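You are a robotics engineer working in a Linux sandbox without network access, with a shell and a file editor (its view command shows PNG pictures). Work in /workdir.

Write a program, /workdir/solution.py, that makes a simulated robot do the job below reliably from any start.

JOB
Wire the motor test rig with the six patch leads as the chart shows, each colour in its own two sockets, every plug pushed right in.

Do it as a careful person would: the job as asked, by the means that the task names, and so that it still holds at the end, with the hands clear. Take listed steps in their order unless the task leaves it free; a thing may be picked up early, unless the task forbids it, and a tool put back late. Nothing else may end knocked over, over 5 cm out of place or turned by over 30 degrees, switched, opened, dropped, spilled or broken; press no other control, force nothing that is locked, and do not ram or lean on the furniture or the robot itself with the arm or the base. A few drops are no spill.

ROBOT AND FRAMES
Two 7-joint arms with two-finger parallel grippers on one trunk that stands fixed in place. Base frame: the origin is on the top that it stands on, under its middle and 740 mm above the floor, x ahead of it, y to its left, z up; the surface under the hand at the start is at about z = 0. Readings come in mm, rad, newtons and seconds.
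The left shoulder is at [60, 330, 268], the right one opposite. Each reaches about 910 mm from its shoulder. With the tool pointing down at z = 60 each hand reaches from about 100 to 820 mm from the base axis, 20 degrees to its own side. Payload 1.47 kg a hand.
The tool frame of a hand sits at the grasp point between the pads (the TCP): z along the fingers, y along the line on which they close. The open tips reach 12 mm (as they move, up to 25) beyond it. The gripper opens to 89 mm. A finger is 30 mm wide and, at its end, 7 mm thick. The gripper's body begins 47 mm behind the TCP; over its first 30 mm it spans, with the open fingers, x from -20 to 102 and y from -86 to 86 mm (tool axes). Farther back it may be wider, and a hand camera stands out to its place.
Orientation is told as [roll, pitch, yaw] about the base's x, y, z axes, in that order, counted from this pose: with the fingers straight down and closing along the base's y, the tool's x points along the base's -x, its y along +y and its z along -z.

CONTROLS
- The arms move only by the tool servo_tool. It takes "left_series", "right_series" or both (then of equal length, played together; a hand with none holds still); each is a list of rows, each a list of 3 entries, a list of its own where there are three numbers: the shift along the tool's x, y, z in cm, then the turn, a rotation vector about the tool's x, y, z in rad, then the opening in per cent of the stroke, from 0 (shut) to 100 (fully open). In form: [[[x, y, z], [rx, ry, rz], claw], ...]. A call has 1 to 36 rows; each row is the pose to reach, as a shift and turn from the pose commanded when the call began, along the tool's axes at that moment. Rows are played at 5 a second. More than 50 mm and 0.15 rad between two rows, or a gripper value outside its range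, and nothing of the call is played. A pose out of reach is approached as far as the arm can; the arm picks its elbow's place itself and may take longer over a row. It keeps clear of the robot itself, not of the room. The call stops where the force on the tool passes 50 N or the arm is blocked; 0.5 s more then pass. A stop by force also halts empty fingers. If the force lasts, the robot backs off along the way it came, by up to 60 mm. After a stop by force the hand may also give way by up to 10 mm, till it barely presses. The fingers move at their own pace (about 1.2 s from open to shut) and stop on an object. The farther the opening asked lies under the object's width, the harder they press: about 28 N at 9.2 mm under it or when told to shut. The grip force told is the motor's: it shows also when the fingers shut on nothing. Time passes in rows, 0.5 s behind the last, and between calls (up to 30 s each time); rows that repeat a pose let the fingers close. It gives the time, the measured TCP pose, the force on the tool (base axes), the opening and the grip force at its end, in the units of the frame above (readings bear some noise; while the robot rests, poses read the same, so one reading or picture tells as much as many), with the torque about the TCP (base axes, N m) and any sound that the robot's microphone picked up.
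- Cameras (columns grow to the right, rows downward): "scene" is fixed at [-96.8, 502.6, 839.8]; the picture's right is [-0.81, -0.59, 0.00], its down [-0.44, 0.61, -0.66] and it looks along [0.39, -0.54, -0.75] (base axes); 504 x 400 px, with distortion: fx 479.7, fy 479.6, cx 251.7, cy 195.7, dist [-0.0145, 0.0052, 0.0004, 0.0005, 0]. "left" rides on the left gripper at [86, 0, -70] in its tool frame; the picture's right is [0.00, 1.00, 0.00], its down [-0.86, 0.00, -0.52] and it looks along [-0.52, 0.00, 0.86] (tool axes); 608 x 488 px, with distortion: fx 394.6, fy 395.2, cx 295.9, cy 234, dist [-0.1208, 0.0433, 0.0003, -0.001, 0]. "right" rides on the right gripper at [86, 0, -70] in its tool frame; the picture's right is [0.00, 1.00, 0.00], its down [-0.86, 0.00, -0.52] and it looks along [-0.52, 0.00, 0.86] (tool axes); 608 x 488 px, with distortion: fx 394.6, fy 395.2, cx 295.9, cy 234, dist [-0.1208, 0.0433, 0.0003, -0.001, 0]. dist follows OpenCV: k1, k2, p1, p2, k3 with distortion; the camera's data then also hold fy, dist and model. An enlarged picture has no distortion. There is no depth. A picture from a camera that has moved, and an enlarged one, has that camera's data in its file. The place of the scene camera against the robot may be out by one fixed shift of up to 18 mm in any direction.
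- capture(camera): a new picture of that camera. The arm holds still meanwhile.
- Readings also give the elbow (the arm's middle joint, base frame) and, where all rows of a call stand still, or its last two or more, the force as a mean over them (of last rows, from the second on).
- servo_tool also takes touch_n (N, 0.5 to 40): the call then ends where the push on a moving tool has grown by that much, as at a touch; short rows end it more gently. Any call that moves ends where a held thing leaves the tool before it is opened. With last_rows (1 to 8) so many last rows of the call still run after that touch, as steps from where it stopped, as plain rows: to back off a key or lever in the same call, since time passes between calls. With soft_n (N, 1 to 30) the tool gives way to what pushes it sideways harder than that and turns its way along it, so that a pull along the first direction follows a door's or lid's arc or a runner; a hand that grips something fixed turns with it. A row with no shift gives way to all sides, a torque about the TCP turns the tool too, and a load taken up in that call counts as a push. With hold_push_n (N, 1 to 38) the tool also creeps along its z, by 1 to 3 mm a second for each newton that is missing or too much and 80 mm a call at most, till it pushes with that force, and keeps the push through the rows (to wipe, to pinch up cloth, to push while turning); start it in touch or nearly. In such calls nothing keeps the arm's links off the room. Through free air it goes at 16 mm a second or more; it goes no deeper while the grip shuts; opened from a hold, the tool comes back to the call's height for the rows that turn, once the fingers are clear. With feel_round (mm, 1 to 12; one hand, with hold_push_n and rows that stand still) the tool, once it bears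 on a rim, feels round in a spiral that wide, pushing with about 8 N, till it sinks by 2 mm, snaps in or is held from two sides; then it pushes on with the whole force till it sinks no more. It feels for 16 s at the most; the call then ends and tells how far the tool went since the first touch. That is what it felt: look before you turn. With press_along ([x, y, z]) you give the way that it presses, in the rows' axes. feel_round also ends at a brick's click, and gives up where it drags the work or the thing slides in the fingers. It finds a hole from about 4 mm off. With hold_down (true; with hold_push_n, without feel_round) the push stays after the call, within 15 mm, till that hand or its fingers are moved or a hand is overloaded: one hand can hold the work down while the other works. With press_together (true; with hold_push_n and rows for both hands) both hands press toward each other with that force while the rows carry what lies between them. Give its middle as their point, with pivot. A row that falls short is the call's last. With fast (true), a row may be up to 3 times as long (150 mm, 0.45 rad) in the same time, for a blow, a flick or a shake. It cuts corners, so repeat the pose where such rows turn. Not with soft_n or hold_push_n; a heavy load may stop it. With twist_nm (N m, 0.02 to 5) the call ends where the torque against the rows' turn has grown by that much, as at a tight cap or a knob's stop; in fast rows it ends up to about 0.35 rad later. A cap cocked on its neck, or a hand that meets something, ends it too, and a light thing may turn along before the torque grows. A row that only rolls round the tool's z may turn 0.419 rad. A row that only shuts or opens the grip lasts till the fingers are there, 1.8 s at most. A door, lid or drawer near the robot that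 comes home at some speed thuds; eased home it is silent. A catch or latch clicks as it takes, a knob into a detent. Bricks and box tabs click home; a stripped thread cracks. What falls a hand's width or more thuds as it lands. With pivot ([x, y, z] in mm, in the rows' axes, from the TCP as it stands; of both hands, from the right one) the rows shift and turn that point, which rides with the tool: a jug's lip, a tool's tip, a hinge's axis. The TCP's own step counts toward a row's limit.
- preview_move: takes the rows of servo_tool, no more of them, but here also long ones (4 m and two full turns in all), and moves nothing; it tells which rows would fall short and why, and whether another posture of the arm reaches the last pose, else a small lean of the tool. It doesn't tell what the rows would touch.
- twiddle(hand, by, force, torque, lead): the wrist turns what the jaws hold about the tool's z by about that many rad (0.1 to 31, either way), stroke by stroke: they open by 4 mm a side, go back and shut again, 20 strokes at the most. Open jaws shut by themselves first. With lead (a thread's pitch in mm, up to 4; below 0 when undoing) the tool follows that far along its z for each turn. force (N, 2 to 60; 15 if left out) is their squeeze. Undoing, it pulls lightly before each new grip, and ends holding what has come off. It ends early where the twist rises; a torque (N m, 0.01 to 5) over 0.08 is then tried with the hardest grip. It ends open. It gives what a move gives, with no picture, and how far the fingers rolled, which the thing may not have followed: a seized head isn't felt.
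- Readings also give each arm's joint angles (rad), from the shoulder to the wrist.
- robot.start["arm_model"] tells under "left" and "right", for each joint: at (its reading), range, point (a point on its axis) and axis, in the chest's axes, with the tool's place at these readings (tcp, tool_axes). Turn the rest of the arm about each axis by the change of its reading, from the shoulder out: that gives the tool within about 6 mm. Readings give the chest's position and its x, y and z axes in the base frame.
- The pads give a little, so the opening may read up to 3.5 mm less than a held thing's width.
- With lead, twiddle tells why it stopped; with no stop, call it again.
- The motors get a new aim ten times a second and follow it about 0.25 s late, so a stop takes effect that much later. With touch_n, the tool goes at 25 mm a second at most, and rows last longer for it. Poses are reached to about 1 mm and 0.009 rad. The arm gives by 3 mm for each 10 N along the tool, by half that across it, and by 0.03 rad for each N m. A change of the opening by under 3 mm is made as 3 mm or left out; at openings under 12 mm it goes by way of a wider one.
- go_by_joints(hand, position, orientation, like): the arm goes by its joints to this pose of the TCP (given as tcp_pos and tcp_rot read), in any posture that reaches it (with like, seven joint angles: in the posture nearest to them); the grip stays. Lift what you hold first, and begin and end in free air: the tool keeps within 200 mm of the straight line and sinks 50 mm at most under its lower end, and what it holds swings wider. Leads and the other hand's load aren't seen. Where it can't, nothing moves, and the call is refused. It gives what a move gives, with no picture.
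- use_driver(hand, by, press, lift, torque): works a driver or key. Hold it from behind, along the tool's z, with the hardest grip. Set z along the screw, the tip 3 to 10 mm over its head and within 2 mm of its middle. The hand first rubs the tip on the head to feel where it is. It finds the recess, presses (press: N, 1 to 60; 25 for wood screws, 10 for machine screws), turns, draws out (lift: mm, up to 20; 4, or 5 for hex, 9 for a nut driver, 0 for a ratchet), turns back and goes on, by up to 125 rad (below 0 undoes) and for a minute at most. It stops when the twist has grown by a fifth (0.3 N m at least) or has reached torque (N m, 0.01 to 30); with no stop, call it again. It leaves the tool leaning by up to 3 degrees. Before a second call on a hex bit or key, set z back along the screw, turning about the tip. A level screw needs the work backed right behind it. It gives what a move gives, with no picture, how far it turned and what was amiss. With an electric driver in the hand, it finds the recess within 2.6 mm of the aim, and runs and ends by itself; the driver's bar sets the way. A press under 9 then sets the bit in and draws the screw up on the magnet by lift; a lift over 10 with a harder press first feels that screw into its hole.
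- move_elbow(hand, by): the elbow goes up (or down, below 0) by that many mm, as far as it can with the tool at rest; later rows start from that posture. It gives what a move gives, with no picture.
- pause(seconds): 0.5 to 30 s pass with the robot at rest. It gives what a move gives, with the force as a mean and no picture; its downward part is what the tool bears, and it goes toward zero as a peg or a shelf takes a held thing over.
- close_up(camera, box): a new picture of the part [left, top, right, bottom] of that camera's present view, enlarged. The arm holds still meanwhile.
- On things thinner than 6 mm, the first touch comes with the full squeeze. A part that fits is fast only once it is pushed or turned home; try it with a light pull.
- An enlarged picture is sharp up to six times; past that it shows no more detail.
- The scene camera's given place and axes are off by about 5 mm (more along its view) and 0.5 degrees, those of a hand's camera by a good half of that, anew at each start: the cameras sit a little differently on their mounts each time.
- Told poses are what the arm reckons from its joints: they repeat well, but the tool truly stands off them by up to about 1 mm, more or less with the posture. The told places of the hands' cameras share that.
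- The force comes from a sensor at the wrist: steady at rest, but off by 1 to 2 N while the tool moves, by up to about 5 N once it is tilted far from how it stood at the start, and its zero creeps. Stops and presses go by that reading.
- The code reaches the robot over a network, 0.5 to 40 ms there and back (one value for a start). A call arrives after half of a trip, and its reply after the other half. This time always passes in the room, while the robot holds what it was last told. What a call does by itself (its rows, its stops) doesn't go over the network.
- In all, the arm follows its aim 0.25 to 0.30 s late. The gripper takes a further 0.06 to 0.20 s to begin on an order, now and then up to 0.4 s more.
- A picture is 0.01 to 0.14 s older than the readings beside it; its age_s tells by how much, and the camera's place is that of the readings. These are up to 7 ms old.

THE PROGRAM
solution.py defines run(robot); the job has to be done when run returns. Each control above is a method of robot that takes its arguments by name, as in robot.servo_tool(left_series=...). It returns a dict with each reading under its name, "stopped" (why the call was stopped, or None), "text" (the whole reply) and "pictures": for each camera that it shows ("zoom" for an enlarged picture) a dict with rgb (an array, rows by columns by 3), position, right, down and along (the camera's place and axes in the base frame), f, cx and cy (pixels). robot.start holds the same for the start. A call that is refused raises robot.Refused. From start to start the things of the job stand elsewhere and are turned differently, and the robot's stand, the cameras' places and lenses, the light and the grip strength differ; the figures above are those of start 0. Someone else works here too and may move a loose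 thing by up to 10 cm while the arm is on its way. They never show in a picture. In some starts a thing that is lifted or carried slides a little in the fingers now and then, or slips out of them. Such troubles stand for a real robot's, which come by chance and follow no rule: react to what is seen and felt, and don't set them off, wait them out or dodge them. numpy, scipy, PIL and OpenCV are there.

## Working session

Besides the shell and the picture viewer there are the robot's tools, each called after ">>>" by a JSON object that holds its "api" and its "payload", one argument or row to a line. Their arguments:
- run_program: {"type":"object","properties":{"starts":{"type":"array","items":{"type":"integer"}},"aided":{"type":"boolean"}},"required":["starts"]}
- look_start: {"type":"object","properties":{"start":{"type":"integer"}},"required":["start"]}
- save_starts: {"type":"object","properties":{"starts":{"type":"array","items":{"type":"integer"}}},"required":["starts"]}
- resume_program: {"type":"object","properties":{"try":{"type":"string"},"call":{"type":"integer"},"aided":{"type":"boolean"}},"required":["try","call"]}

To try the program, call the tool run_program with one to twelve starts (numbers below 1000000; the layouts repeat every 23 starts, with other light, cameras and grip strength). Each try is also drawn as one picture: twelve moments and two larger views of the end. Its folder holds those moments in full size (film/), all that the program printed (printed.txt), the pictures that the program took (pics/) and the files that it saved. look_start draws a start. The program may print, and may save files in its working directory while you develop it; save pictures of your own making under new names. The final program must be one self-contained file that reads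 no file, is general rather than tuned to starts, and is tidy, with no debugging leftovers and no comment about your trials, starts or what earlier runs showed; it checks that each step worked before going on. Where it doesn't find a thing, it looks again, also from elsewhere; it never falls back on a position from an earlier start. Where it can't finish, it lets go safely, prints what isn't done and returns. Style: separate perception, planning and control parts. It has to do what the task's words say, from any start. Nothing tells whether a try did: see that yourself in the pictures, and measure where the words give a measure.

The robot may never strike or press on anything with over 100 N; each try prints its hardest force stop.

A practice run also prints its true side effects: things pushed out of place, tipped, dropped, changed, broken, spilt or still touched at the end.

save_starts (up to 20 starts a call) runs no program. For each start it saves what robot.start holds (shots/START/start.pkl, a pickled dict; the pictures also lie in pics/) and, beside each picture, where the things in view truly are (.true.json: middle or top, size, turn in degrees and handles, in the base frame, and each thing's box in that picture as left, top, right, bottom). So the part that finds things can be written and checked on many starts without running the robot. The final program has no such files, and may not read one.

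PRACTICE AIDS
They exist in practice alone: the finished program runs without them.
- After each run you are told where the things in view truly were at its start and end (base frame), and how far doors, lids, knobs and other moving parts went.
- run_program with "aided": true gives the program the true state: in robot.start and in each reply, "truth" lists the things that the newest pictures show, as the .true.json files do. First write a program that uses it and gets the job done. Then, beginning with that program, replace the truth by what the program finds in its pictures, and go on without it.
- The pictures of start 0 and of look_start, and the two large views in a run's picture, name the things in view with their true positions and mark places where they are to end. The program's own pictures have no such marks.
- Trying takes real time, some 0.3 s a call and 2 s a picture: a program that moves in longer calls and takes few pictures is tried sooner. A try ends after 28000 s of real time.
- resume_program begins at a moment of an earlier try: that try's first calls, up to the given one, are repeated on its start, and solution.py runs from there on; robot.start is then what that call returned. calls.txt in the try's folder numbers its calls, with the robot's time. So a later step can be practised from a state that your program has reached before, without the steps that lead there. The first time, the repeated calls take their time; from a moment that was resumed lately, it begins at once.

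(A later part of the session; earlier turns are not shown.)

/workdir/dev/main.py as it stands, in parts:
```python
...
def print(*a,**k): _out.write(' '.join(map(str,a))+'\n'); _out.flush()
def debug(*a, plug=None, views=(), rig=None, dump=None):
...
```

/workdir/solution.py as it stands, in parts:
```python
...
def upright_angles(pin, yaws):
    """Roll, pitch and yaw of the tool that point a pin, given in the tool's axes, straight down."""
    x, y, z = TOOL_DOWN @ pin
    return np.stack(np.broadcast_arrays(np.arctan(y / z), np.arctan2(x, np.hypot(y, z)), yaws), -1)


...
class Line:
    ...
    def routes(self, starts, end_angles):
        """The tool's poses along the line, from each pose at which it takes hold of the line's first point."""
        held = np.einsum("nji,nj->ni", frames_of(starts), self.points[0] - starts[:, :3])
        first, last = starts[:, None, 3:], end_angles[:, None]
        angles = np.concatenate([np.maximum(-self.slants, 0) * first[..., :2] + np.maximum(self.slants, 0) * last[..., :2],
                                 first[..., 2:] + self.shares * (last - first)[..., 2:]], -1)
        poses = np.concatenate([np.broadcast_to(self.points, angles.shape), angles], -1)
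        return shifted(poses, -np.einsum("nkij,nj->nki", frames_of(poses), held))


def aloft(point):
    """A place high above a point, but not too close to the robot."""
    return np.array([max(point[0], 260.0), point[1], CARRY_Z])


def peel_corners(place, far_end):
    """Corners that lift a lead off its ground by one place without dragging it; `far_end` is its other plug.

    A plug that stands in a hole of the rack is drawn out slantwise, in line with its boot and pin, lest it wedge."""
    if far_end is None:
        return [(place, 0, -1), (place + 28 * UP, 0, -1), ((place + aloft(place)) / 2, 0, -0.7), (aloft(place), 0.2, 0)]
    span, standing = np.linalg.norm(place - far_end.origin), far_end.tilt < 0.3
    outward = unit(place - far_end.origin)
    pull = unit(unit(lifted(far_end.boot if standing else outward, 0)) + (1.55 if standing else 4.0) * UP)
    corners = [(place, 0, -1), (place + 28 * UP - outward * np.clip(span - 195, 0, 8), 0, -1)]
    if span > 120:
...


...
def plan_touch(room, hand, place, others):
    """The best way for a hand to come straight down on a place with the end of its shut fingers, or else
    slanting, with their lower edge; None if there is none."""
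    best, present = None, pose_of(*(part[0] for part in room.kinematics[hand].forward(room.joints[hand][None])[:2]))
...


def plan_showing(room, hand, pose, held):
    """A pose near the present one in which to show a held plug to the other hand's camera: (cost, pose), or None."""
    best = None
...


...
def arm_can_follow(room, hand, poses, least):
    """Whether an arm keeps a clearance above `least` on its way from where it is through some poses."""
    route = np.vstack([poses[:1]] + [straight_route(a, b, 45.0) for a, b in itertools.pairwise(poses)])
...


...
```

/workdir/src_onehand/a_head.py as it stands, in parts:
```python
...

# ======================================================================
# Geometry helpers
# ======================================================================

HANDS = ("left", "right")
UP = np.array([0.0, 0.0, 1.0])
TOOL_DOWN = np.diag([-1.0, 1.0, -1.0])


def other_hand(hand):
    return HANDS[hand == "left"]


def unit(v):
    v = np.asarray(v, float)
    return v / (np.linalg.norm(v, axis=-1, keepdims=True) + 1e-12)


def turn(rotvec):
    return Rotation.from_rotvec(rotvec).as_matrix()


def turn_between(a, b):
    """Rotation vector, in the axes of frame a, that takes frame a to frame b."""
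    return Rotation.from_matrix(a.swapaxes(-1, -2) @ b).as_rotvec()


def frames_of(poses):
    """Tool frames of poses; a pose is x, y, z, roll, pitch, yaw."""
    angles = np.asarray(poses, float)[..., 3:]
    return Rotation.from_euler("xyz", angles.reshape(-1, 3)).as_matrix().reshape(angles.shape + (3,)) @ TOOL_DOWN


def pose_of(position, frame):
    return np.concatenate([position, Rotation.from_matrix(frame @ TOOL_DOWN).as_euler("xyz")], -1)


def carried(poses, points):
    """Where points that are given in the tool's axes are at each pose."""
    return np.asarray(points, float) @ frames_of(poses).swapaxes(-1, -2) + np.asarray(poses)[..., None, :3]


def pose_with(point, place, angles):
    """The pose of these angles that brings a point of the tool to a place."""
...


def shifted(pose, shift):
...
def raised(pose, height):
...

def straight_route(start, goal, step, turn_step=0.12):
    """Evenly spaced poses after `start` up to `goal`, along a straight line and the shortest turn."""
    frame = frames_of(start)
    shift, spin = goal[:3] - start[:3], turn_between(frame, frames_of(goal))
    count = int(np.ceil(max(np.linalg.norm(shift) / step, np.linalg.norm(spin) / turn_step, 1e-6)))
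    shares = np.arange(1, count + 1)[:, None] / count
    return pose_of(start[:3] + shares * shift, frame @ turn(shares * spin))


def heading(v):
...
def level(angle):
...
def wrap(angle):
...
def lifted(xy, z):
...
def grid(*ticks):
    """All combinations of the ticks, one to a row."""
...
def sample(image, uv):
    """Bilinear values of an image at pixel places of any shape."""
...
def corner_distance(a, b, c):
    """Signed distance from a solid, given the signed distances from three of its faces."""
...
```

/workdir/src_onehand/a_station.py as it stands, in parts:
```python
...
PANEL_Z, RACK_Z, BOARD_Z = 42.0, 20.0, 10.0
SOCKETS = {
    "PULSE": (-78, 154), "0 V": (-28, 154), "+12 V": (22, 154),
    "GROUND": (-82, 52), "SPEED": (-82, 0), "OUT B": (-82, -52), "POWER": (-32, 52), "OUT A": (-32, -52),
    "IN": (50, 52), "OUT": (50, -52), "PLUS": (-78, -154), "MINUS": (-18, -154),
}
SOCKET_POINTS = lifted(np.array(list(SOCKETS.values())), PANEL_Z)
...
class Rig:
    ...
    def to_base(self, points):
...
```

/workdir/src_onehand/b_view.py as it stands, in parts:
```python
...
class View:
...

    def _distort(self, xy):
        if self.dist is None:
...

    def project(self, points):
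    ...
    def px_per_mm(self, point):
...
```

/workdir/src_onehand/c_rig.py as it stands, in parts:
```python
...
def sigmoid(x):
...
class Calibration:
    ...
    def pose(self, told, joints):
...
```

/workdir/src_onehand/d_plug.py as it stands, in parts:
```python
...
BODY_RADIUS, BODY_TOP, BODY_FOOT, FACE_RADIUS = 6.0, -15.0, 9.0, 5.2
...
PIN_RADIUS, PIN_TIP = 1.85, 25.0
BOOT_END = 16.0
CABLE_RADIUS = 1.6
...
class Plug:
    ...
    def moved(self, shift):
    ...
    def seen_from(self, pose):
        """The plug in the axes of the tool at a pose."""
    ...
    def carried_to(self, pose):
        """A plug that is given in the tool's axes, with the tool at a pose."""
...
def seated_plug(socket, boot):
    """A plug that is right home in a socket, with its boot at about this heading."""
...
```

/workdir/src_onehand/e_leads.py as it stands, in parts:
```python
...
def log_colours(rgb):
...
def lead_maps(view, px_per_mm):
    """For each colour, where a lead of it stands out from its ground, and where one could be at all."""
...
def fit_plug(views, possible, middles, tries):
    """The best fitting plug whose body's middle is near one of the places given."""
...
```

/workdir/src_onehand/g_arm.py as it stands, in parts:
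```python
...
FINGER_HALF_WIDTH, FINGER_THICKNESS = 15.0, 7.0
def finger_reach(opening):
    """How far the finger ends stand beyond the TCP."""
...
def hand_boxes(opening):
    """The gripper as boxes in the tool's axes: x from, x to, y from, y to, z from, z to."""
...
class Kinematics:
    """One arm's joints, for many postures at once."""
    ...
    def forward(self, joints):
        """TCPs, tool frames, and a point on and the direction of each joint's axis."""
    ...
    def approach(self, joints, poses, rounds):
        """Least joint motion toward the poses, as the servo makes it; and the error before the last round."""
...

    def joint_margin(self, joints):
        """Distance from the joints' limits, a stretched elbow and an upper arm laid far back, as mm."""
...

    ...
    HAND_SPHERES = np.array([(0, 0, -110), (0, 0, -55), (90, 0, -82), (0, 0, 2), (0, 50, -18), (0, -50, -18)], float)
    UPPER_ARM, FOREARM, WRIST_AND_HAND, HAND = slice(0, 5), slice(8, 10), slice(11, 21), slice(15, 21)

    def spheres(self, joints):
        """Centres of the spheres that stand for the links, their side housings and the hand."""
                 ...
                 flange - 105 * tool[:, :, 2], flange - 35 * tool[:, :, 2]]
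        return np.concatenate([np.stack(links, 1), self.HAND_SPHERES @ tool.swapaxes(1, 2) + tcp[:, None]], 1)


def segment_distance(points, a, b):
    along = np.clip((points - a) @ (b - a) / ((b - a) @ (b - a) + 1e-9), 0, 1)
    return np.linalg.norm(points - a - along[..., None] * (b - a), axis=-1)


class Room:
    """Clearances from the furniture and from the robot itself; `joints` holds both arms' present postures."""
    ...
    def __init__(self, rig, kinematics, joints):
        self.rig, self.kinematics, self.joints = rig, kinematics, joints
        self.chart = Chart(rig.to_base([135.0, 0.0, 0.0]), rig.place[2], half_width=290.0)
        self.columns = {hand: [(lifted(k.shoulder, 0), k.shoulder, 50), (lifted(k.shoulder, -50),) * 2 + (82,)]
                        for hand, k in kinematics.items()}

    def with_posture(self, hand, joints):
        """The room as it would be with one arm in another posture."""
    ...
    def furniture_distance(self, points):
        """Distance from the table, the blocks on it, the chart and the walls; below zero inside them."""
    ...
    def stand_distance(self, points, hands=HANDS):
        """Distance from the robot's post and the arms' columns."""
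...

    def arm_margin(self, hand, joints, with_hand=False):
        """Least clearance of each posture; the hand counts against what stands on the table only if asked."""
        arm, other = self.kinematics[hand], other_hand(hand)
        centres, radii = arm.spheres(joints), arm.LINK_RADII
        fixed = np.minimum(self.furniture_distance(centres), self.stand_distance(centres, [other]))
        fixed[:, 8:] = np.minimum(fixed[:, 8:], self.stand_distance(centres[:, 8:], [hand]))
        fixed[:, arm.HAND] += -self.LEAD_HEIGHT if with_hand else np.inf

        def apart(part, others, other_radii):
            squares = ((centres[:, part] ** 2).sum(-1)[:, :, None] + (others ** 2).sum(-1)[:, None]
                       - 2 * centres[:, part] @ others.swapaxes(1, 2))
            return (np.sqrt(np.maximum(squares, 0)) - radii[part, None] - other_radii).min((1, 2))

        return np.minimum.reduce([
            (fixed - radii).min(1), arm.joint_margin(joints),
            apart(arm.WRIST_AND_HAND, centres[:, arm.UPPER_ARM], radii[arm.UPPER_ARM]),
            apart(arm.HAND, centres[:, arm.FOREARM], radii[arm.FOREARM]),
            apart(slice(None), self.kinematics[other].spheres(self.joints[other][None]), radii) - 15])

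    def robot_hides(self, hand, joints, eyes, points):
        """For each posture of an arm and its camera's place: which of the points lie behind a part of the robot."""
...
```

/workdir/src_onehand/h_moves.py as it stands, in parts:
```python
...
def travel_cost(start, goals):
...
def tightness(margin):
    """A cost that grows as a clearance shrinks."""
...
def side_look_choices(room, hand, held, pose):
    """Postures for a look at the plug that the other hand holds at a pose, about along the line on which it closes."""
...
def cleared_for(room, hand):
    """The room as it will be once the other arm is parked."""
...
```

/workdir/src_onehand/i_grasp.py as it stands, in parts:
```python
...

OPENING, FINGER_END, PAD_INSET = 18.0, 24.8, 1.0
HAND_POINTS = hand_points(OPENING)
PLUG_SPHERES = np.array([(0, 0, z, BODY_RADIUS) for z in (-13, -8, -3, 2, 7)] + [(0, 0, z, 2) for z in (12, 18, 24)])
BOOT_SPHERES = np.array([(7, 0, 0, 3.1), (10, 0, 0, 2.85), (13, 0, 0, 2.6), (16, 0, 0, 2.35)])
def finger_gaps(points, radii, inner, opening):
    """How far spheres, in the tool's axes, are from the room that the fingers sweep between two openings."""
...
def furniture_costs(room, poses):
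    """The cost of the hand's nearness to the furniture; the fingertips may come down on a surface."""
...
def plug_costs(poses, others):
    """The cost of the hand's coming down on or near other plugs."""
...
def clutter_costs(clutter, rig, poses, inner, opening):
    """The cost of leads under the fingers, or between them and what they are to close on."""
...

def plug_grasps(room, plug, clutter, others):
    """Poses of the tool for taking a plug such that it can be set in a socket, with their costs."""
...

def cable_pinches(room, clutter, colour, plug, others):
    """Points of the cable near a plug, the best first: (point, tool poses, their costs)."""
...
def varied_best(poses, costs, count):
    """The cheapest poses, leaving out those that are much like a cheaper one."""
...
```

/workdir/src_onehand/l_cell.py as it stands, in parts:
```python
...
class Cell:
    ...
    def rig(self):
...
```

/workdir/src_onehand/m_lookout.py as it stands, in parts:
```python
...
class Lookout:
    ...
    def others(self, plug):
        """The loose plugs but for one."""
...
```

View /workdir/view/a.png

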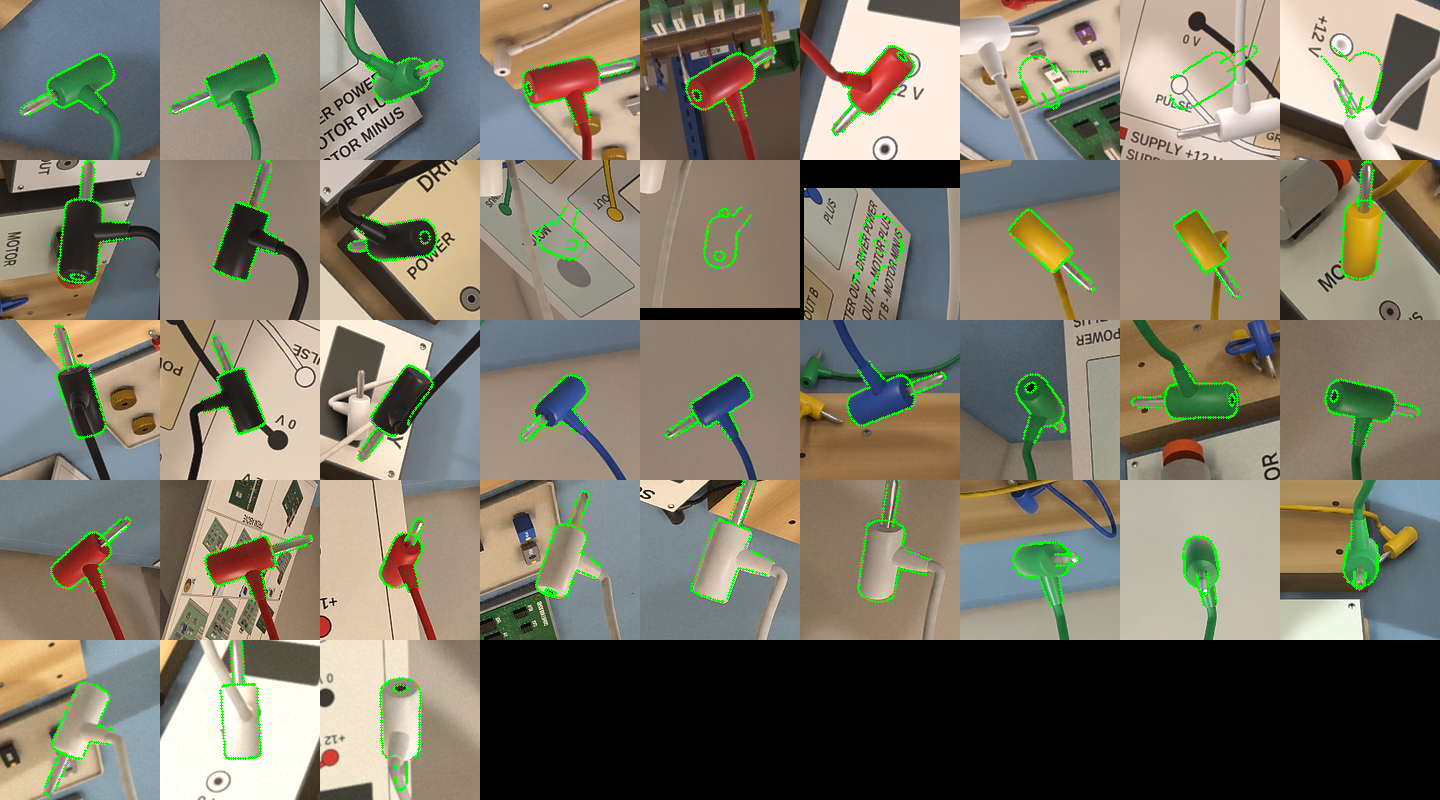

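```bash
cd /workdir; python3 - <<'E'
import re
def sub(f,a,b,n=1):
    s=open(f).read(); assert s.count(a)>=1,(f,a); open(f,'w').write(s.replace(a,b) if n==0 else s.replace(a,b,n))
def cut(f,a,b,new=''):
    s=open(f).read(); i=s.index(a); j=s.index(b,i) if b else len(s); open(f,'w').write(s[:i]+new+s[j:])
# ---- geometry
f='src/a_head.py'
sub(f,'''    return Rotation.from_rotvec(rotvec).as_matrix()
''','''    return Rotation.from_rotvec(np.reshape(rotvec, (-1, 3))).as_matrix().reshape(np.shape(rotvec) + (3,))
''')
sub(f,'''    return np.concatenate([position, Rotation.from_matrix(frame @ TOOL_DOWN).as_euler("xyz")], -1)
''','''    angles = Rotation.from_matrix((frame @ TOOL_DOWN).reshape(-1, 3, 3)).as_euler("xyz")
    return np.concatenate([position, angles.reshape(np.shape(position))], -1)


def lean_and_twist(poses):
    """How the tool is turned from upright: by a twist about the vertical, and then by a lean, a rotation vector."""
    frames = frames_of(poses)
    leans = unit(np.cross(-UP, frames[..., 2])) * np.arccos(np.clip(-frames[..., 2, 2:], -1, 1))
    return leans, heading((turn(-leans) @ frames @ TOOL_DOWN)[..., 0])
''')
sub(f,'''def pose_with(''','''def motion(before, after):
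    """The turn and the shift that take what rides with the tool from one pose to another."""
    spin = frames_of(after) @ frames_of(before).T
    return spin, after[:3] - spin @ before[:3]


def moved_poses(poses, spin, shift):
    return pose_of(poses[..., :3] @ spin.T + shift, spin @ frames_of(poses))


def pose_with(''')
sub(f,'''def straight_route(start, goal, step, turn_step=0.12):
    """Evenly spaced poses after `start` up to `goal`, along a straight line and the shortest turn."""
    frame = frames_of(start)
    shift, spin = goal[:3] - start[:3], turn_between(frame, frames_of(goal))
    count = int(np.ceil(max(np.linalg.norm(shift) / step, np.linalg.norm(spin) / turn_step, 1e-6)))
''','''def drawn_back(pose, distance):
    return shifted(pose, -np.asarray(distance, float)[..., None] * frames_of(pose)[..., 2])


def straight_route(start, goal, step, least=1):
    """At least so many evenly spaced poses after `start` up to `goal`, along a straight line and the shortest turn."""
    frame = frames_of(start)
    shift, spin = goal[:3] - start[:3], turn_between(frame, frames_of(goal))
    count = int(np.ceil(max(np.linalg.norm(shift) / step, np.linalg.norm(spin) / 0.12, least)))
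''')
sub('src/b_view.py','''    def _distort(''','''    def moved(self, spin, shift):
        """The view as if its camera had been moved, along with what it shows."""
        view = copy.copy(self)
        view.position, view.axes = spin @ self.position + shift, spin @ self.axes
        return view

    def _distort(''')
# ---- hanging plug
open('src/e_zhang.py','w').write('''
# ======================================================================
# Perception: the plug at the lower end of a hanging lead
# ======================================================================

HANG = 165.0


def moved_parts(views):
    """For each of four views from one place: where it differs from most of the others."""
    logs = [log_colours(cv2.GaussianBlur(view.rgb, (0, 0), 1.0)) for view in views]
    masks = []
    for log in logs:
        changes = [log - other for other in logs if other is not log]
        changes = [np.minimum(np.abs(change), np.abs(change - np.median(change, (0, 1)))).max(-1) for change in changes]
        masks.append(sigmoid((np.median(changes, 0) - 0.05) / 0.012).astype(np.float32))
    return masks


def find_hanging(views, colour, anchor):
    """The plug that hangs below `anchor`, and points of its cable.

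    The views are of a camera that stood still while the lead was moved, each placed as if it were the other way round."""
    near = anchor - HANG * UP
    scales = [view.px_per_mm(near) for view in views]
    possible = [lead_maps(view, scale)[1][colour] for view, scale in zip(views, scales)]
    masks = [moved * maybe for moved, maybe in zip(moved_parts(views), possible)]
    points = near + grid(*[np.arange(-85, 86, 2.5)] * 2, np.arange(-40, 70, 2.5))
    merit = np.ones(len(points))
    for view, mask, scale in zip(views, masks, scales):
        inside, around = (cv2.GaussianBlur(mask, (0, 0), radius * scale) for radius in (4.0, 20.0))
        merit *= sample(np.maximum(inside - around, 0), view.project(points)) + 0.08
    plugs = []
    while len(plugs) < 4 and not any(plug.score > 0.6 for plug in plugs):
        middle = points[merit.argmax()]
        merit[np.linalg.norm(points - middle, axis=1) < 10] = 0
        plugs.append(fit_plug(views, possible, np.vstack([middle, middle + 3 * np.eye(3), middle - 3 * np.eye(3)]), 10))
    plug = max(plugs, key=lambda p: p.evidence)
    return plug, hanging_cable(views, masks, plug, anchor)


def hanging_cable(views, masks, plug, anchor):
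    """Points of the cable from a hanging plug's boot on, traced through what the masks show."""
    ways = np.array([unit(way) for way in grid(*[np.arange(-3, 4)] * 3) if np.abs(way).max() == 3])
    blurred = [cv2.GaussianBlur(mask, (0, 0), 1.2 * view.px_per_mm(plug.origin)) for view, mask in zip(views, masks)]
    trails, headings, merits = plug.boot_end[None, None], plug.boot[None], np.zeros(1)
    for _ in range(22):
        ahead = trails[:, -1:] + 5.0 * ways
        shown = np.mean([sample(image, view.project(ahead)) for view, image in zip(views, blurred)], 0)
        toward = unit(anchor - trails[:, -1]) @ ways.T
        totals = merits[:, None] + shown ** 2 - 1.0 * (1 - headings @ ways.T) ** 2 + 0.1 * toward
        totals -= 3.0 * (segment_distance(ahead, plug.top, plug.tip) < BODY_RADIUS + 3)
        trail, way = np.unravel_index(np.argsort(-totals.ravel())[:40], totals.shape)
        trails = np.concatenate([trails[trail], ahead[trail, way][:, None]], 1)
        headings, merits = ways[way], totals[trail, way]
    return np.vstack([trails[0], np.linspace(trails[0, -1], anchor, 8)[1:]])
''')
# ---- room
f='src/g_arm.py'
sub(f,'''        self.rig, self.kinematics, self.joints = rig, kinematics, joints
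''','''        self.rig, self.kinematics, self.joints = rig, kinematics, joints
        self.lead = None  # the room taken by a lead that hangs from a hand: two ends and a radius
''')
cut(f,'    def arm_margin(','    def robot_hides(','''    def arm_margin(self, hand, joints, with_hand=False):
        """Least clearance of each posture; the leads, and the hand against the furniture, count only if asked."""
        arm, other = self.kinematics[hand], other_hand(hand)
        centres, radii = arm.spheres(joints), arm.LINK_RADII
        fixed = np.minimum(self.furniture_distance(centres), self.stand_distance(centres, [other]))
        fixed[:, 8:] = np.minimum(fixed[:, 8:], self.stand_distance(centres[:, 8:], [hand]))
        fixed[:, arm.HAND] += -self.LEAD_HEIGHT if with_hand else np.inf
        if with_hand and self.lead:
            fixed = np.minimum(fixed, segment_distance(centres, *self.lead[:2]) - self.lead[2])
        return np.minimum.reduce([
            (fixed - radii).min(1), arm.joint_margin(joints),
            arm.apart(centres, arm.WRIST_AND_HAND, centres, arm.UPPER_ARM), arm.apart(centres, arm.HAND, centres, arm.FOREARM),
            arm.apart(centres, arm.WHOLE, self.kinematics[other].spheres(self.joints[other][None]), arm.WHOLE) - 15])

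    def arms_apart(self, postures):
        """Clearance between the arms; `postures` holds as many for the one hand as for the other."""
        left, right = (self.kinematics[hand].spheres(postures[hand]) for hand in HANDS)
        return Kinematics.apart(left, Kinematics.WHOLE, right, Kinematics.WHOLE) - 15

''')
sub(f,'''    UPPER_ARM, FOREARM, WRIST_AND_HAND, HAND = slice(0, 5), slice(8, 10), slice(11, 21), slice(15, 21)
''','''    UPPER_ARM, FOREARM, WRIST_AND_HAND, HAND, WHOLE = slice(0, 5), slice(8, 10), slice(11, 21), slice(15, 21), slice(0, 21)
''')
sub(f,'''self.HAND_SPHERES @ tool.swapaxes(1, 2) + tcp[:, None]], 1)
''','''self.HAND_SPHERES @ tool.swapaxes(1, 2) + tcp[:, None]], 1)

    @classmethod
    def apart(cls, centres, part, other_centres, other_part):
        """Least clearance between two parts, of one arm or of both, for each posture."""
        a, b = centres[:, part], other_centres[:, other_part]
        squares = (a ** 2).sum(-1)[:, :, None] + (b ** 2).sum(-1)[:, None] - 2 * a @ b.swapaxes(1, 2)
        return (np.sqrt(np.maximum(squares, 0)) - cls.LINK_RADII[part, None] - cls.LINK_RADII[other_part]).min((1, 2))
''')
# ---- grasps
f='src/i_grasp.py'
sub(f,'OPENING, FINGER_END, PAD_INSET = 18.0, 24.8, 1.0','OPENING, AIR_OPENING, FINGER_END, PAD_INSET = 18.0, 25.0, 24.8, 1.0')
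cut(f,'def plug_grasps(','def cable_pinches(','''def sphere_centres(plug, table):
    return table[:, :3] @ plug.frame.T + plug.origin


def in_tool(poses, points):
    """Points in the tool's axes at each pose."""
    return (points - poses[:, None, :3]) @ frames_of(poses)


def body_grasps(plug, spins, opening):
    """Poses of the tool for holding a plug such that it can be set in a socket; for each, the length along which the
    pads bear, their gap from the boot as they shut, and a cost."""
    slant, spin, depth, across = grid(np.radians([0, 20, 35, 45, 55, 62]), spins, [-5, -3.4, -1.5, 0.5, 3], [-4, 0, 2.5, 4.5, 7]).T
    y = level(spin) @ plug.frame.T
    u = np.cross(y, plug.pin)
    cos, sin = np.cos(slant)[:, None], np.sin(slant)[:, None]
    frames = np.stack([cos * u - sin * plug.pin, y, sin * u + cos * plug.pin], -1)
    poses = pose_of(plug.origin + depth[:, None] * plug.pin - across[:, None] * frames[:, :, 0] - FINGER_END * frames[:, :, 2], frames)
    axis = in_tool(poses, plug.origin + np.arange(BODY_TOP + 1.125, BODY_FOOT - 1, 0.25)[:, None] * plug.pin)
    contact = 0.25 * ((np.abs(axis[..., 0]) < FINGER_HALF_WIDTH - 0.8) & (axis[..., 2] < FINGER_END - PAD_INSET)).sum(1)
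    overhang = depth + (across + FINGER_HALF_WIDTH) * np.sin(slant) - BODY_FOOT
    boot_gap = finger_gaps(in_tool(poses, sphere_centres(plug, BOOT_SPHERES)), BOOT_SPHERES[:, 3], 2 * BODY_RADIUS, opening)
    costs = 0.1 * np.maximum(overhang - 2, 0) ** 2 + 0.3 * slant ** 2
    good = (contact > 6.5) & (overhang < 6.5) & (boot_gap > -1.3)
    return poses[good], contact[good], boot_gap[good], costs[good]


def plug_grasps(room, plug, clutter, others):
    """Poses of the tool for taking a plug from above, with their costs."""
    level_spin = heading(np.cross(UP, plug.pin) @ plug.frame) if plug.tilt > 0.5 else 0.0
    poses, contact, boot_gap, costs = body_grasps(plug, level_spin + np.radians(np.r_[0:360:15, -7, 7, 173, 187]), OPENING)
    boot_way, body_way = (np.min([finger_gaps(in_tool(poses, sphere_centres(plug, table) - rise * UP), table[:, 3], OPENING, OPENING)
                                  for rise in range(3, 34, 5)], 0) for table in (BOOT_SPHERES, PLUG_SPHERES))
    costs += (np.maximum(12 - contact, 0) / 3.5) ** 2 + 0.15 * np.maximum(1.0 - boot_gap, 0) + 0.2 * np.maximum(3.0 - body_way, 0)
    good = (boot_way > -0.5) & (body_way > 1.2) & (frames_of(poses)[:, 2, 2] < -0.45)
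    poses, costs = poses[good], costs[good]
    if len(poses):
        costs += furniture_costs(room, poses)
    poses, costs = poses[np.isfinite(costs)], costs[np.isfinite(costs)]
    if len(poses):
        costs += plug_costs(poses, others)
    if len(poses) and clutter:
        costs += clutter_costs(clutter, room.rig, poses, BODY_RADIUS + 1.5, OPENING)
    return varied_best(poses, costs, 14 if plug.tilt > 0.5 else 36)


def hanging_grasps(plug, cable):
    """Poses of the tool for taking a plug that hangs by its cable, coming in along the fingers; with their costs."""
    poses, contact, boot_gap, costs = body_grasps(plug, np.radians(np.arange(0, 360, 15)), AIR_OPENING)
    costs += (np.maximum(15 - contact, 0) / 4.5) ** 2 + 0.5 * np.maximum(2.5 - boot_gap, 0)
    points = in_tool(poses, cable[1:])
    x, y, z = points[..., 0], np.abs(points[..., 1]), points[..., 2]
    shutting = finger_gaps(points, CABLE_RADIUS, 2 * BODY_RADIUS, AIR_OPENING)
    sweeping = np.min([corner_distance(np.maximum(x0 - x, x - x1), np.maximum(y0 - y, y - y1), z - z1)
                       for x0, x1, y0, y1, _, z1 in hand_boxes(AIR_OPENING) if y1 > 0], 0) - CABLE_RADIUS
    wanted = 3.0 + 0.08 * np.linalg.norm(cable[1:] - plug.origin, axis=1)
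    costs += 0.25 * np.maximum(3 - shutting, 0) + 2.5 * (np.maximum(1 - sweeping / wanted, 0) ** 2).max(1)
    upward = np.maximum(frames_of(poses)[:, 2, 2] + 0.2, 0)
    return varied_best(poses, costs + 4.0 * upward ** 2, 24)


''')
E
cat > src/j_carry.py <<'E'

# ======================================================================
# Planning: the way of one hand with what it holds
# ======================================================================

CABLE_LENGTH = 176.0
LEAD_LENGTH = CABLE_LENGTH + 2 * BOOT_END
CARRY_Z, ENTRY_RISE = 300.0, 130.0
YAWS = np.arange(24) * np.pi / 12
UPRIGHT = np.c_[np.zeros((len(YAWS), 5)), YAWS]


def upright_angles(pin, yaws):
    """Roll, pitch and yaw of the tool that point a pin, given in the tool's axes, straight down."""
    x, y, z = TOOL_DOWN @ pin
    return np.stack(np.broadcast_arrays(np.arctan(y / z), np.arctan2(x, np.hypot(y, z)), yaws), -1)


class Line:
    """A way for the thing held. A corner is a place, the share of the hand's twist that is done by then, and the
    shares that the hand has there of its first and of its last lean."""

    def __init__(self, corners):
        corners = np.array([np.r_[corner] for corner in corners], float)
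        steps, self.corners = [corners[0]], [0]
        for a, b in itertools.pairwise(corners):
            count = int(np.ceil(max(np.linalg.norm((b - a)[:3]) / 45, *np.abs(b - a)[3:] * [14, 4, 4], 1)))
            steps += list(np.linspace(a, b, count + 1)[1:])
            self.corners.append(len(steps) - 1)
        self.points, self.twisted, self.first, self.last = np.split(np.array(steps), [3, 4, 5], 1)

    def routes(self, starts, last_leans, spins):
        """The tool's poses along the line, from each pose at which it has hold of the line's first point."""
        held = in_tool(starts, self.points[:1])[:, 0]
        leans, twists = lean_and_twist(starts)
        frames = (turn(self.first * leans[:, None] + self.last * last_leans[:, None])
                  @ turn((twists[:, None, None] + self.twisted * spins[:, None, None]) * UP) @ TOOL_DOWN)
        return pose_of(self.points - np.einsum("nkij,nj->nki", frames, held), frames)


def aloft(point):
    """A place high above a point, but not too close to the robot."""
    return np.array([max(point[0], 260.0), point[1], max(point[2], CARRY_Z)])


def peel_corners(place, far_end):
    """Corners that lift a lead off its ground by one place without dragging it; `far_end` is its other plug.

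    A plug that stands in a hole of the rack is drawn out slantwise, in line with its boot and pin, lest it wedge."""
    if far_end is None:
        return [(place, 0, 1, 0), (place + 28 * UP, 0, 1, 0), ((place + aloft(place)) / 2, 0, 0.7, 0), (aloft(place), 0.2, 0, 0)]
    span, standing = np.linalg.norm(place - far_end.origin), far_end.tilt < 0.3
    outward = unit(place - far_end.origin)
    pull = unit(unit(lifted(far_end.boot if standing else outward, 0)) + (1.55 if standing else 4.0) * UP)
    corners = [(place, 0, 1, 0), (place + 28 * UP - outward * np.clip(span - 195, 0, 8), 0, 1, 0)]
    if span > 120:
        corners.append((far_end.origin + unit(outward + pull) * min(span, 185), 0, 0.5, 0))
    return corners + [(far_end.origin + 175 * pull, 0.05, 0, 0), (far_end.origin + 245 * pull, 0.15, 0, 0),
                      (aloft(far_end.origin + 245 * pull), 0.3, 0, 0)]


def socket_corners(socket):
    """Corners that bring a plug from above a socket into it, and take the hand away again."""
    return [(socket + height * UP, 1, 0, 1) for height in (PIN_TIP + 28, BODY_FOOT, BODY_FOOT + ENTRY_RISE)]


def lay_corners(place, landing, goal):
    """Corners that set the hanging end of a lead down on `landing`, and the end that is held on `goal`."""
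    return [(place, 0, 1, 0), (aloft(place), 0.3, 0, 0), (lifted(landing, CARRY_Z), 1, 0, 0), (landing + 205 * UP, 1, 0, 0),
            (lifted(landing + 0.4 * (goal - landing), landing[2] + 130), 1, 0, 0), (goal + 45 * UP, 1, 0, 0)]


def socket_ends(room, held, socket, boot_costs, others):
    """For each of YAWS: the tool's pose with the held plug in the socket, and its cost."""
    ends = pose_with(held.origin, socket + (BODY_FOOT + 1.0) * UP, upright_angles(held.pin, YAWS))
    ends = raised(ends, np.maximum(PANEL_Z - carried(ends, HAND_POINTS)[..., 2].min(1), 0) + 0.1)
    boots = np.interp(heading(frames_of(ends) @ held.boot), YAWS, boot_costs, period=2 * np.pi)
    return ends, boots + furniture_costs(room, ends) + plug_costs(ends, others)


class Carry:
    """A planned way of a hand along a line: the tool's poses, the arm's postures, and which start and end it has."""

    def __init__(self, hand, cost, line, route, postures, start, end):
        self.hand, self.cost, self.line, self.route, self.postures = hand, cost, line, route, postures
        self.start, self.end = start, end
        self.entry = None  # the posture from which the hand comes in to take hold

    def part(self, first, last):
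        """The poses from one corner of the line to another."""
        return self.route[self.line.corners[first] + 1:self.line.corners[last] + 1]


def cheapest(carries):
    return min(filter(None, carries), key=lambda carry: carry.cost, default=None)


def track(room, hand, joints, routes, least=0.0):
    """Follows routes from postures as the servo would, while the clearance is above `least`: the postures, and the
    least clearance on the way."""
    postures, margins = np.repeat(joints[:, None], routes.shape[1], 1), np.full(len(joints), np.inf)
    for step in range(routes.shape[1]):
        alive = margins > least
        if not alive.any():
            break
        reached, error = room.kinematics[hand].approach(postures[alive, max(step - 1, 0)], routes[alive, step], 3)
        postures[alive, step] = reached
        margins[alive] = np.minimum(margins[alive], np.where(error < 0.01, room.arm_margin(hand, reached), -np.inf))
    return postures, margins


def best_carries(room, hand, line, joints, starts, costs, ends, end_costs, count=1):
    """The cheapest few ways along a line. There are, for each start, a posture, a pose, a cost and a choice of ends."""
    start, end, way = grid(range(len(joints)), range(end_costs.shape[1]), (0, 1)).astype(int).T
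    leans, twists = lean_and_twist(ends)
    spins = wrap(twists[start, end] - lean_and_twist(starts)[1][start])
    spins -= way * 2 * np.pi * np.where(spins < 0, -1, 1)
    totals = costs[start] + end_costs[start, end] + 0.06 * spins ** 2
    overturn = np.maximum(np.abs(joints[start, 6] - room.kinematics[hand].sense * spins) - 2.5, 0)
    ranks = (totals + overturn).reshape(len(joints), -1)
    ranks = (ranks + 0.1 * ranks.argsort(1).argsort(1)).ravel()
    order = np.argsort(ranks)[:min(np.isfinite(ranks).sum(), 2400)]
    found = []
    for batch in np.array_split(order, np.arange(300, len(order), 300)):
        if len(batch) == 0 or (len(found) == count and found[-1].cost < totals[batch].min() + 0.3):
            break
        routes = line.routes(starts[start[batch]], leans[start[batch], end[batch]], spins[batch])
        postures, margins = track(room, hand, joints[start[batch]], routes)
        trial = totals[batch] + 0.5 * tightness(margins - 5)
        for k in np.argsort(trial)[:count + 20]:
            if trial[k] < (found[-1].cost if len(found) == count else np.inf) and hand_is_clear(room, routes[k, 1:]):
                found.append(Carry(hand, trial[k], line, routes[k], postures[k], start[batch[k]], end[batch[k]]))
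                found = sorted(found, key=lambda carry: carry.cost)[:count]
    return found


def carries_on(room, hand, pose, line, ends=UPRIGHT, end_costs=np.zeros(len(YAWS)), count=1):
    """The cheapest few ways along a line for a hand that has hold already, at its present pose."""
    return best_carries(room, hand, line, room.joints[hand][None], pose[None], np.zeros(1), ends[None], end_costs[None], count)


def takings(room, hand, poses, costs, line, ends, end_costs, back=raised, count=1):
    """The cheapest few ways to come in to one of the poses, take hold there and follow a line."""
    joints, numbers = room.kinematics[hand].postures(poses, room.joints[hand])
    if len(joints) == 0:
        return []
    ways_in = back(poses[numbers, None], np.linspace(0, ENTRY_RISE, 4) * np.ones((len(joints), 1)))
    entries, margins = track(room, hand, joints, ways_in)
    costs = costs[numbers] + 0.1 * travel_cost(room.joints[hand], entries[:, -1]) + 0.25 * tightness(margins)
    found = best_carries(room, hand, line, joints, poses[numbers], costs, ends[numbers], end_costs[numbers], count)
    for carry in found:
        carry.entry, carry.start = entries[carry.start, -1], numbers[carry.start]
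    return found


def plan_touch(room, hand, place, others):
    """The best way for a hand to come straight down on a place with the end of its shut fingers, or else
    slanting, with their lower edge; None if there is none."""
    best, present = None, pose_of(*(part[0] for part in room.kinematics[hand].forward(room.joints[hand][None])[:2]))
    for pitch in (0.0, 0.35, 0.7, -0.35):
        if best is None or best.cost > 2.0:
            angles = grid([0.0], [pitch], YAWS[::2])
            poses = pose_with(np.array([-np.sign(pitch) * FINGER_HALF_WIDTH, 0, finger_reach(0)]), place, angles)
            costs = (furniture_costs(room, poses) + plug_costs(poses, others) + 1.5 * abs(pitch)
                     + 0.15 * np.abs(wrap(poses[:, 5] - present[5])))
            line = Line([(place + height * UP, 0, 1, 0) for height in (0, 15, 30)])
            best = cheapest([best, *takings(room, hand, poses, costs, line, poses[:, None], np.zeros((len(poses), 1)))])
    return best


def plan_showing(room, hand, pose, held):
    """A pose near the present one in which to show a held plug to the other hand's camera: (cost, pose), or None."""
    best = None
    for spin in (0.0, 0.5, -0.5, 1.0, -1.0, 1.5, -1.5):
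        showing = pose_with(held.tip, held.carried_to(pose).tip + 12 * UP, pose[3:] + spin * UP)
        route = straight_route(pose, showing, 30.0)
        postures, margins = track(room, hand, room.joints[hand][None], route[None])
        if (best is None or best[0] > 4.5) and margins[0] > 3 and hand_is_clear(room, route):
            costs = side_look_choices(room.with_posture(hand, postures[0, -1]), other_hand(hand), held, showing)[1]
            option = (costs.min(initial=np.inf) + abs(spin), showing)
            best = option if best is None or option[0] < best[0] else best
    return best


def hand_is_clear(room, route):
    """Whether the hand keeps off the furniture; what it does with its fingertips right over a socket isn't judged."""
    points = carried(route, HAND_POINTS)
    sockets = cKDTree(room.rig.to_base(SOCKET_POINTS)[:, :2]).query(points[..., :2])[0]
    judged = (HAND_POINTS[:, 2] < 0) | (sockets > 40)
    return min(room.furniture_distance(points[judged]).min(), room.stand_distance(points).min() - 8) > 3.5


def arm_can_follow(room, hand, poses, least):
    """Whether an arm keeps a clearance above `least` on its way from where it is through some poses."""
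    route = np.vstack([poses[:1]] + [straight_route(a, b, 45.0) for a, b in itertools.pairwise(poses)])
    return track(room, hand, room.joints[hand][None], route[None], least)[1][0] > least
E
cat > src/j_pair.py <<'E'

# ======================================================================
# Planning: two hands on one lead
# ======================================================================
# One hand lifts a lead by one end, the other takes the plug that then hangs below, and together they bring both
# plugs to their sockets. So no plug ever has to be picked up from among the modules.

GOOD_COST = 5.0
CATCH_Z, HOVER_Z = 275.0, PANEL_Z + PIN_TIP + 45
DESCENT_STEPS = 20


def side_of(hand):
    return 1.0 if hand == "left" else -1.0


def top_place(hand):
    """Where a hand holds a lead up."""
    return np.array([350.0, 20.0 * side_of(hand), CATCH_Z + HANG])


def cable_course(a, b):
    """About where the cable lies between two seated plugs."""
    t = np.linspace(0, 1, 30)[:, None]
    reaches = np.arange(10, 200, 5.0)[:, None, None]
    curves = ((1 - t) ** 3 * a.boot_end + 3 * (1 - t) ** 2 * t * (a.boot_end + reaches * a.boot)
              + 3 * (1 - t) * t ** 2 * (b.boot_end + reaches * b.boot) + t ** 3 * b.boot_end)
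    lengths = np.linalg.norm(np.diff(curves, axis=1), axis=-1).sum(1)
    return curves[np.abs(lengths - CABLE_LENGTH).argmin()]


class Errand:
    """A lead's two sockets, by the hand that serves each, and how well its cable would lie for any two boot headings."""

    def __init__(self, rig, colour, names, seated):
        self.colour, self.others = colour, [plug for name, plug in seated.items() if name not in names]
        self.names = dict(zip(HANDS, sorted(names, key=lambda name: -rig.sockets[name][1])))
        self.sockets = {hand: rig.sockets[name] for hand, name in self.names.items()}
        left, right = self.sockets.values()
        empty = np.array([rig.sockets[name][:2] for name in SOCKETS if name not in seated and name not in names]).reshape(-1, 2)
        natural = np.interp(np.linalg.norm(right - left), [105, 160], np.radians([75, 50]))
        offs = wrap(YAWS - heading(right - left)), wrap(YAWS - heading(left - right))
        bends = [0.6 * (np.abs(off) - natural) ** 2 + 4.0 * np.maximum(np.abs(off) - 1.8, 0) for off in offs]
        self.table = bends[0][:, None] + bends[1] + 0.8 * np.maximum(np.outer(*np.sin(offs)), 0)
        for i, j in np.argwhere(self.table < 6.0):
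            course = cable_course(seated_plug(left, YAWS[i]), seated_plug(right, YAWS[j]))
            gaps = np.linalg.norm(course[:, None, :2] - empty, axis=-1).min(0)
            self.table[i, j] += 3.0 * np.exp(-(gaps / 25) ** 2).sum()
        self.table -= self.table.min()

    def ends(self, room, hand, held):
        """For each of YAWS: the pose of a hand with its plug in its socket, and the cost if the other hand does its best."""
        return socket_ends(room, held, self.sockets[hand], self.table.min(1 if hand == "left" else 0), self.others)

    def misfit(self, left, right):
        """How much worse the cable lies between two plugs than it would with the best partner for each."""
        i, j = (int(round(heading(plug.boot) / YAWS[1])) % len(YAWS) for plug in (left, right))
        return self.table[i, j] - self.table[i].min() - self.table[:, j].min()


def plan_lift(room, hand, errand, plug, poses, costs, far_end):
    """The best way for a hand to take a plug at one of the poses and hold the lead up, such that it can go on to its socket."""
    ends, end_costs = map(np.array, zip(*(errand.ends(room, hand, plug.seen_from(pose)) for pose in poses)))
    line = Line(peel_corners(plug.origin, far_end) + [(top_place(hand), 0.6, 0, 0)] + socket_corners(errand.sockets[hand]))
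    return cheapest(takings(room, hand, poses, costs, line, ends, end_costs))


def plan_pinch(room, hand, place, poses, costs, far_end):
    """The best way for a hand to take a cable at one of the poses and hold the lead up."""
    line = Line(peel_corners(place, far_end) + [(top_place(hand), 1, 0, 0)])
    ends = np.tile(UPRIGHT[::2], (len(poses), 1, 1))
    return cheapest(takings(room, hand, poses, costs, line, ends, np.zeros(ends.shape[:2])))


def plan_turns(room, hand, pose, anchor):
    """Four poses, from the present one on, in which a hand shows a hanging lead from different sides; or None."""
    lean = lean_and_twist(pose)[0]
    line = Line([(anchor + 25 * (k % 2) * UP, k / 3, 1, 0) for k in range(4)])
    spins = np.array([2.6, -2.6, 1.8, -1.8])
    routes = line.routes(np.tile(pose, (4, 1)), np.tile(lean, (4, 1)), spins)
    postures, margins = track(room, hand, np.tile(room.joints[hand], (4, 1)), routes)
    costs = tightness(margins) + 0.1 * postures[:, -1, 6] ** 2 - np.abs(spins)
    return routes[costs.argmin(), line.corners] if np.isfinite(costs.min()) else None


def descent_line(place, hover, socket):
    """From the air to a place over the rig, in steps that both hands take together; and on into the socket."""
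    shares = np.linspace(0, 1, DESCENT_STEPS + 1)
    turned = np.minimum(shares * DESCENT_STEPS / 15, 1)
    return Line([(place + share * (hover - place), done, 1 - done, done) for share, done in zip(shares, turned)]
                + socket_corners(socket))


def plan_catch(room, holder, pose, errand, plug, cable):
    """How the hand that holds a lead at a pose is to offer the hanging plug, and how the other is to take it.

    Returns both carries, or None."""
    hand, arm = other_hand(holder), room.kinematics[other_hand(holder)]
    grasps, costs = hanging_grasps(plug, cable)
    helds = [plug.seen_from(grasp) for grasp in grasps]
    ends, end_costs = map(np.array, zip(*(errand.ends(room, hand, held) for held in helds)))
    best = None
    for x, y, z in ((370, 70, 0), (430, 40, 0), (310, 110, 0), (380, 110, -50), (400, 110, 30)):
        if best and best[1].cost < GOOD_COST - 1.5:
            break
        place = np.array([x, y * side_of(holder), CATCH_Z + z])
        offers = carries_on(room, holder, pose, Line([(plug.origin, 0, 1, 0), (place, 1, 1, 0)]), count=2 * len(YAWS))
        if not offers:
            continue
        poses = np.vstack([moved_poses(grasps, *motion(pose, offer.route[-1])) for offer in offers])
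        offer, grasp = grid(range(len(offers)), range(len(grasps))).astype(int).T
        totals = costs[grasp] + np.array([0.5 * o.cost + 0.05 * o.postures[-1, 6] ** 2 for o in offers])[offer]
        wrists = drawn_back(poses, 250.0)[:, :3]
        stretch = np.linalg.norm(wrists - arm.shoulder, axis=1)
        awkward = (np.maximum(np.abs(stretch - 470) - 150, 0) / 40 + np.maximum(70 - room.furniture_distance(wrists), 0) / 10
                   + np.maximum((wrists - place)[:, 1] * side_of(holder) + 60, 0) / 40)
        kept = np.argsort(totals + awkward + end_costs[grasp].min(1))[:160]
        offer, grasp = offer[kept], grasp[kept]
        line = descent_line(place, lifted(errand.sockets[hand], HOVER_Z), errand.sockets[hand])
        for catch in takings(cleared_for(room, hand), hand, poses[kept], totals[kept], line, ends[grasp], end_costs[grasp],
                             drawn_back, 30):
            offered = offers[offer[catch.start]]
            postures = {holder: offered.postures[[-1, -1]], hand: np.array([catch.entry, catch.postures[0]])}
            catch.cost += 0.5 * tightness(room.arms_apart(postures).min())
            catch.held = helds[grasp[catch.start]]
            if catch.cost < (best[1].cost if best else np.inf):
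                best = offered, catch
    return best


def slack(helds, routes):
    """By how much the two plugs, carried along two routes, stay within the reach of their cable."""
    left, right = (carried(routes[hand], (helds[hand].boot_end + 10 * helds[hand].boot)[None])[:, 0] for hand in HANDS)
    spans = np.linalg.norm(left - right, axis=1)
    return max(spans[0], CABLE_LENGTH - 28) + 2 - spans[1:].max()


def plan_descent(room, poses, helds, errand, first):
    """A carry for each hand from the air to its socket, or None. The `first` goes in while the other waits aside."""
    second, socket = other_hand(first), errand.sockets[first]

    def choices(hand, hover):
        line = descent_line(helds[hand].carried_to(poses[hand]).origin, hover, errand.sockets[hand])
        return carries_on(cleared_for(room, hand), hand, poses[hand], line, *errand.ends(room, hand, helds[hand]), 20)

    best, least, firsts = None, np.inf, choices(first, lifted(socket, HOVER_Z))
    for aside, away, higher in ((0, 145, 0), (0.6, 145, 0), (-0.6, 145, 0), (0, 115, 40), (1.1, 135, 10), (-1.1, 135, 10)):
        if least < GOOD_COST:
            break
        hover = lifted(socket + away * level(heading(errand.sockets[second] - socket) + aside), HOVER_Z + higher)
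        for a, b in itertools.product(firsts, choices(second, hover)):
            plugs = {c.hand: helds[c.hand].carried_to(c.route[-1]) for c in (a, b)}
            cost = a.cost + b.cost + errand.misfit(plugs["left"], plugs["right"])
            if cost < least:
                waiting, home = np.minimum(np.arange(len(a.route)), DESCENT_STEPS), a.line.corners[-2]
                room_left = slack(helds, {first: a.route[:home], second: b.route[waiting[:home]]})
                cost += 0.5 * tightness(room.arms_apart({first: a.postures, second: b.postures[waiting]}).min() + 10)
                cost += (np.minimum(room_left, 0) / 4) ** 2 if room_left > -12 else np.inf
            if cost < least:
                best, least = {first: a, second: b}, cost
    debug("descent", round(least, 1))
    return best


def plan_release(room, hand, pose, place, plug):
    """How a hand that holds a lead at `place` is to bring that end down beside the other hand, which holds `plug`."""
    away = heading(plug.origin - room.kinematics[other_hand(hand)].forward(room.joints[other_hand(hand)][None])[2][0, 4])
    options = []
    for bearing, rise in itertools.product((away, side_of(hand) * np.pi / 2, away + 0.6, away - 0.6), (0.0, 70.0, 110.0)):
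        goal = plug.origin + np.sqrt(145 ** 2 - rise ** 2) * level(bearing) + rise * UP
        for carry in carries_on(room, hand, pose, Line([(place, 0, 1, 0), (goal, 1, 0, 0)])):
            carry.cost += rise / 60
            options.append(carry)
    return cheapest(options)
E
grep -n "turn_step\|def sigmoid\|def ring_kernel" src/*.py; sed -n 1,40p src/f_chart.py; python3 - <<'E'
import pickle,numpy as np
st=pickle.load(open('/workdir/runs/029_start12/log.pkl','rb'))[0][2]
print(np.round(st['arm_model']['left']['range'],2))
E
```

```text
src/c_rig.py:15:def sigmoid(x):
src/c_rig.py:51:def ring_kernel(inner, outer, px_per_mm):

# ======================================================================
# Perception: the chart, a scale drawing of the rig with a dot of a lead's colour on each socket
# ======================================================================

CHART_LEAN, CHART_HEIGHT, CHART_HALF_WIDTH = np.radians(30.0), 265.0, 210.0
DRAWING_SCALE, DRAWING_MIDDLE, DOT_RADIUS = 0.943, 159.0, 7.0


class Chart:
    """The leaning board; `foot` is the middle of its lower edge and `yaw` the way that it leans."""

    def __init__(self, foot, yaw, half_width=CHART_HALF_WIDTH, lean=CHART_LEAN):
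        self.foot, self.yaw, self.half_width = np.asarray(foot, float), yaw, half_width
        self.left = level(yaw + np.pi / 2)
        self.upward = np.sin(lean) * level(yaw) + np.cos(lean) * UP
        self.facing = np.cross(self.upward, self.left)

    def drawn(self, xy):
        """Where the drawing shows places of the rig."""
        xy = DRAWING_SCALE * np.asarray(xy, float)
        return self.foot + (xy[..., :1] + DRAWING_MIDDLE) * self.upward + xy[..., 1:2] * self.left

    def distance(self, points):
        offset = points - self.foot
        return corner_distance(offset @ self.facing, np.abs(offset @ self.left) - self.half_width,
                               offset[..., 2] - CHART_HEIGHT)

    def hides(self, eye, point):
        before, behind = (np.array([eye, point]) - self.foot) @ self.facing
        if before * behind > 0:
            return False
        offset = eye + (point - eye) * before / (before - behind) - self.foot
        return abs(offset @ self.left) < self.half_width and offset[2] < CHART_HEIGHT


def locate_chart(view, rig):
    """The chart, from the outlines of the modules in its drawing; and the share of them that the view shows."""
    outlines = np.vstack([np.linspace(corner, following, int(np.linalg.norm(np.subtract(corner, following)) / 7))
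                          for x0, x1, y0, y1, _ in MODULES
[[-3.05  3.05]
 [-2.02  2.06]
 [-3.05  3.05]
 [-0.05  3.16]
 [-3.05  3.05]
 [-1.66  3.11]
 [-3.05  3.05]]
```

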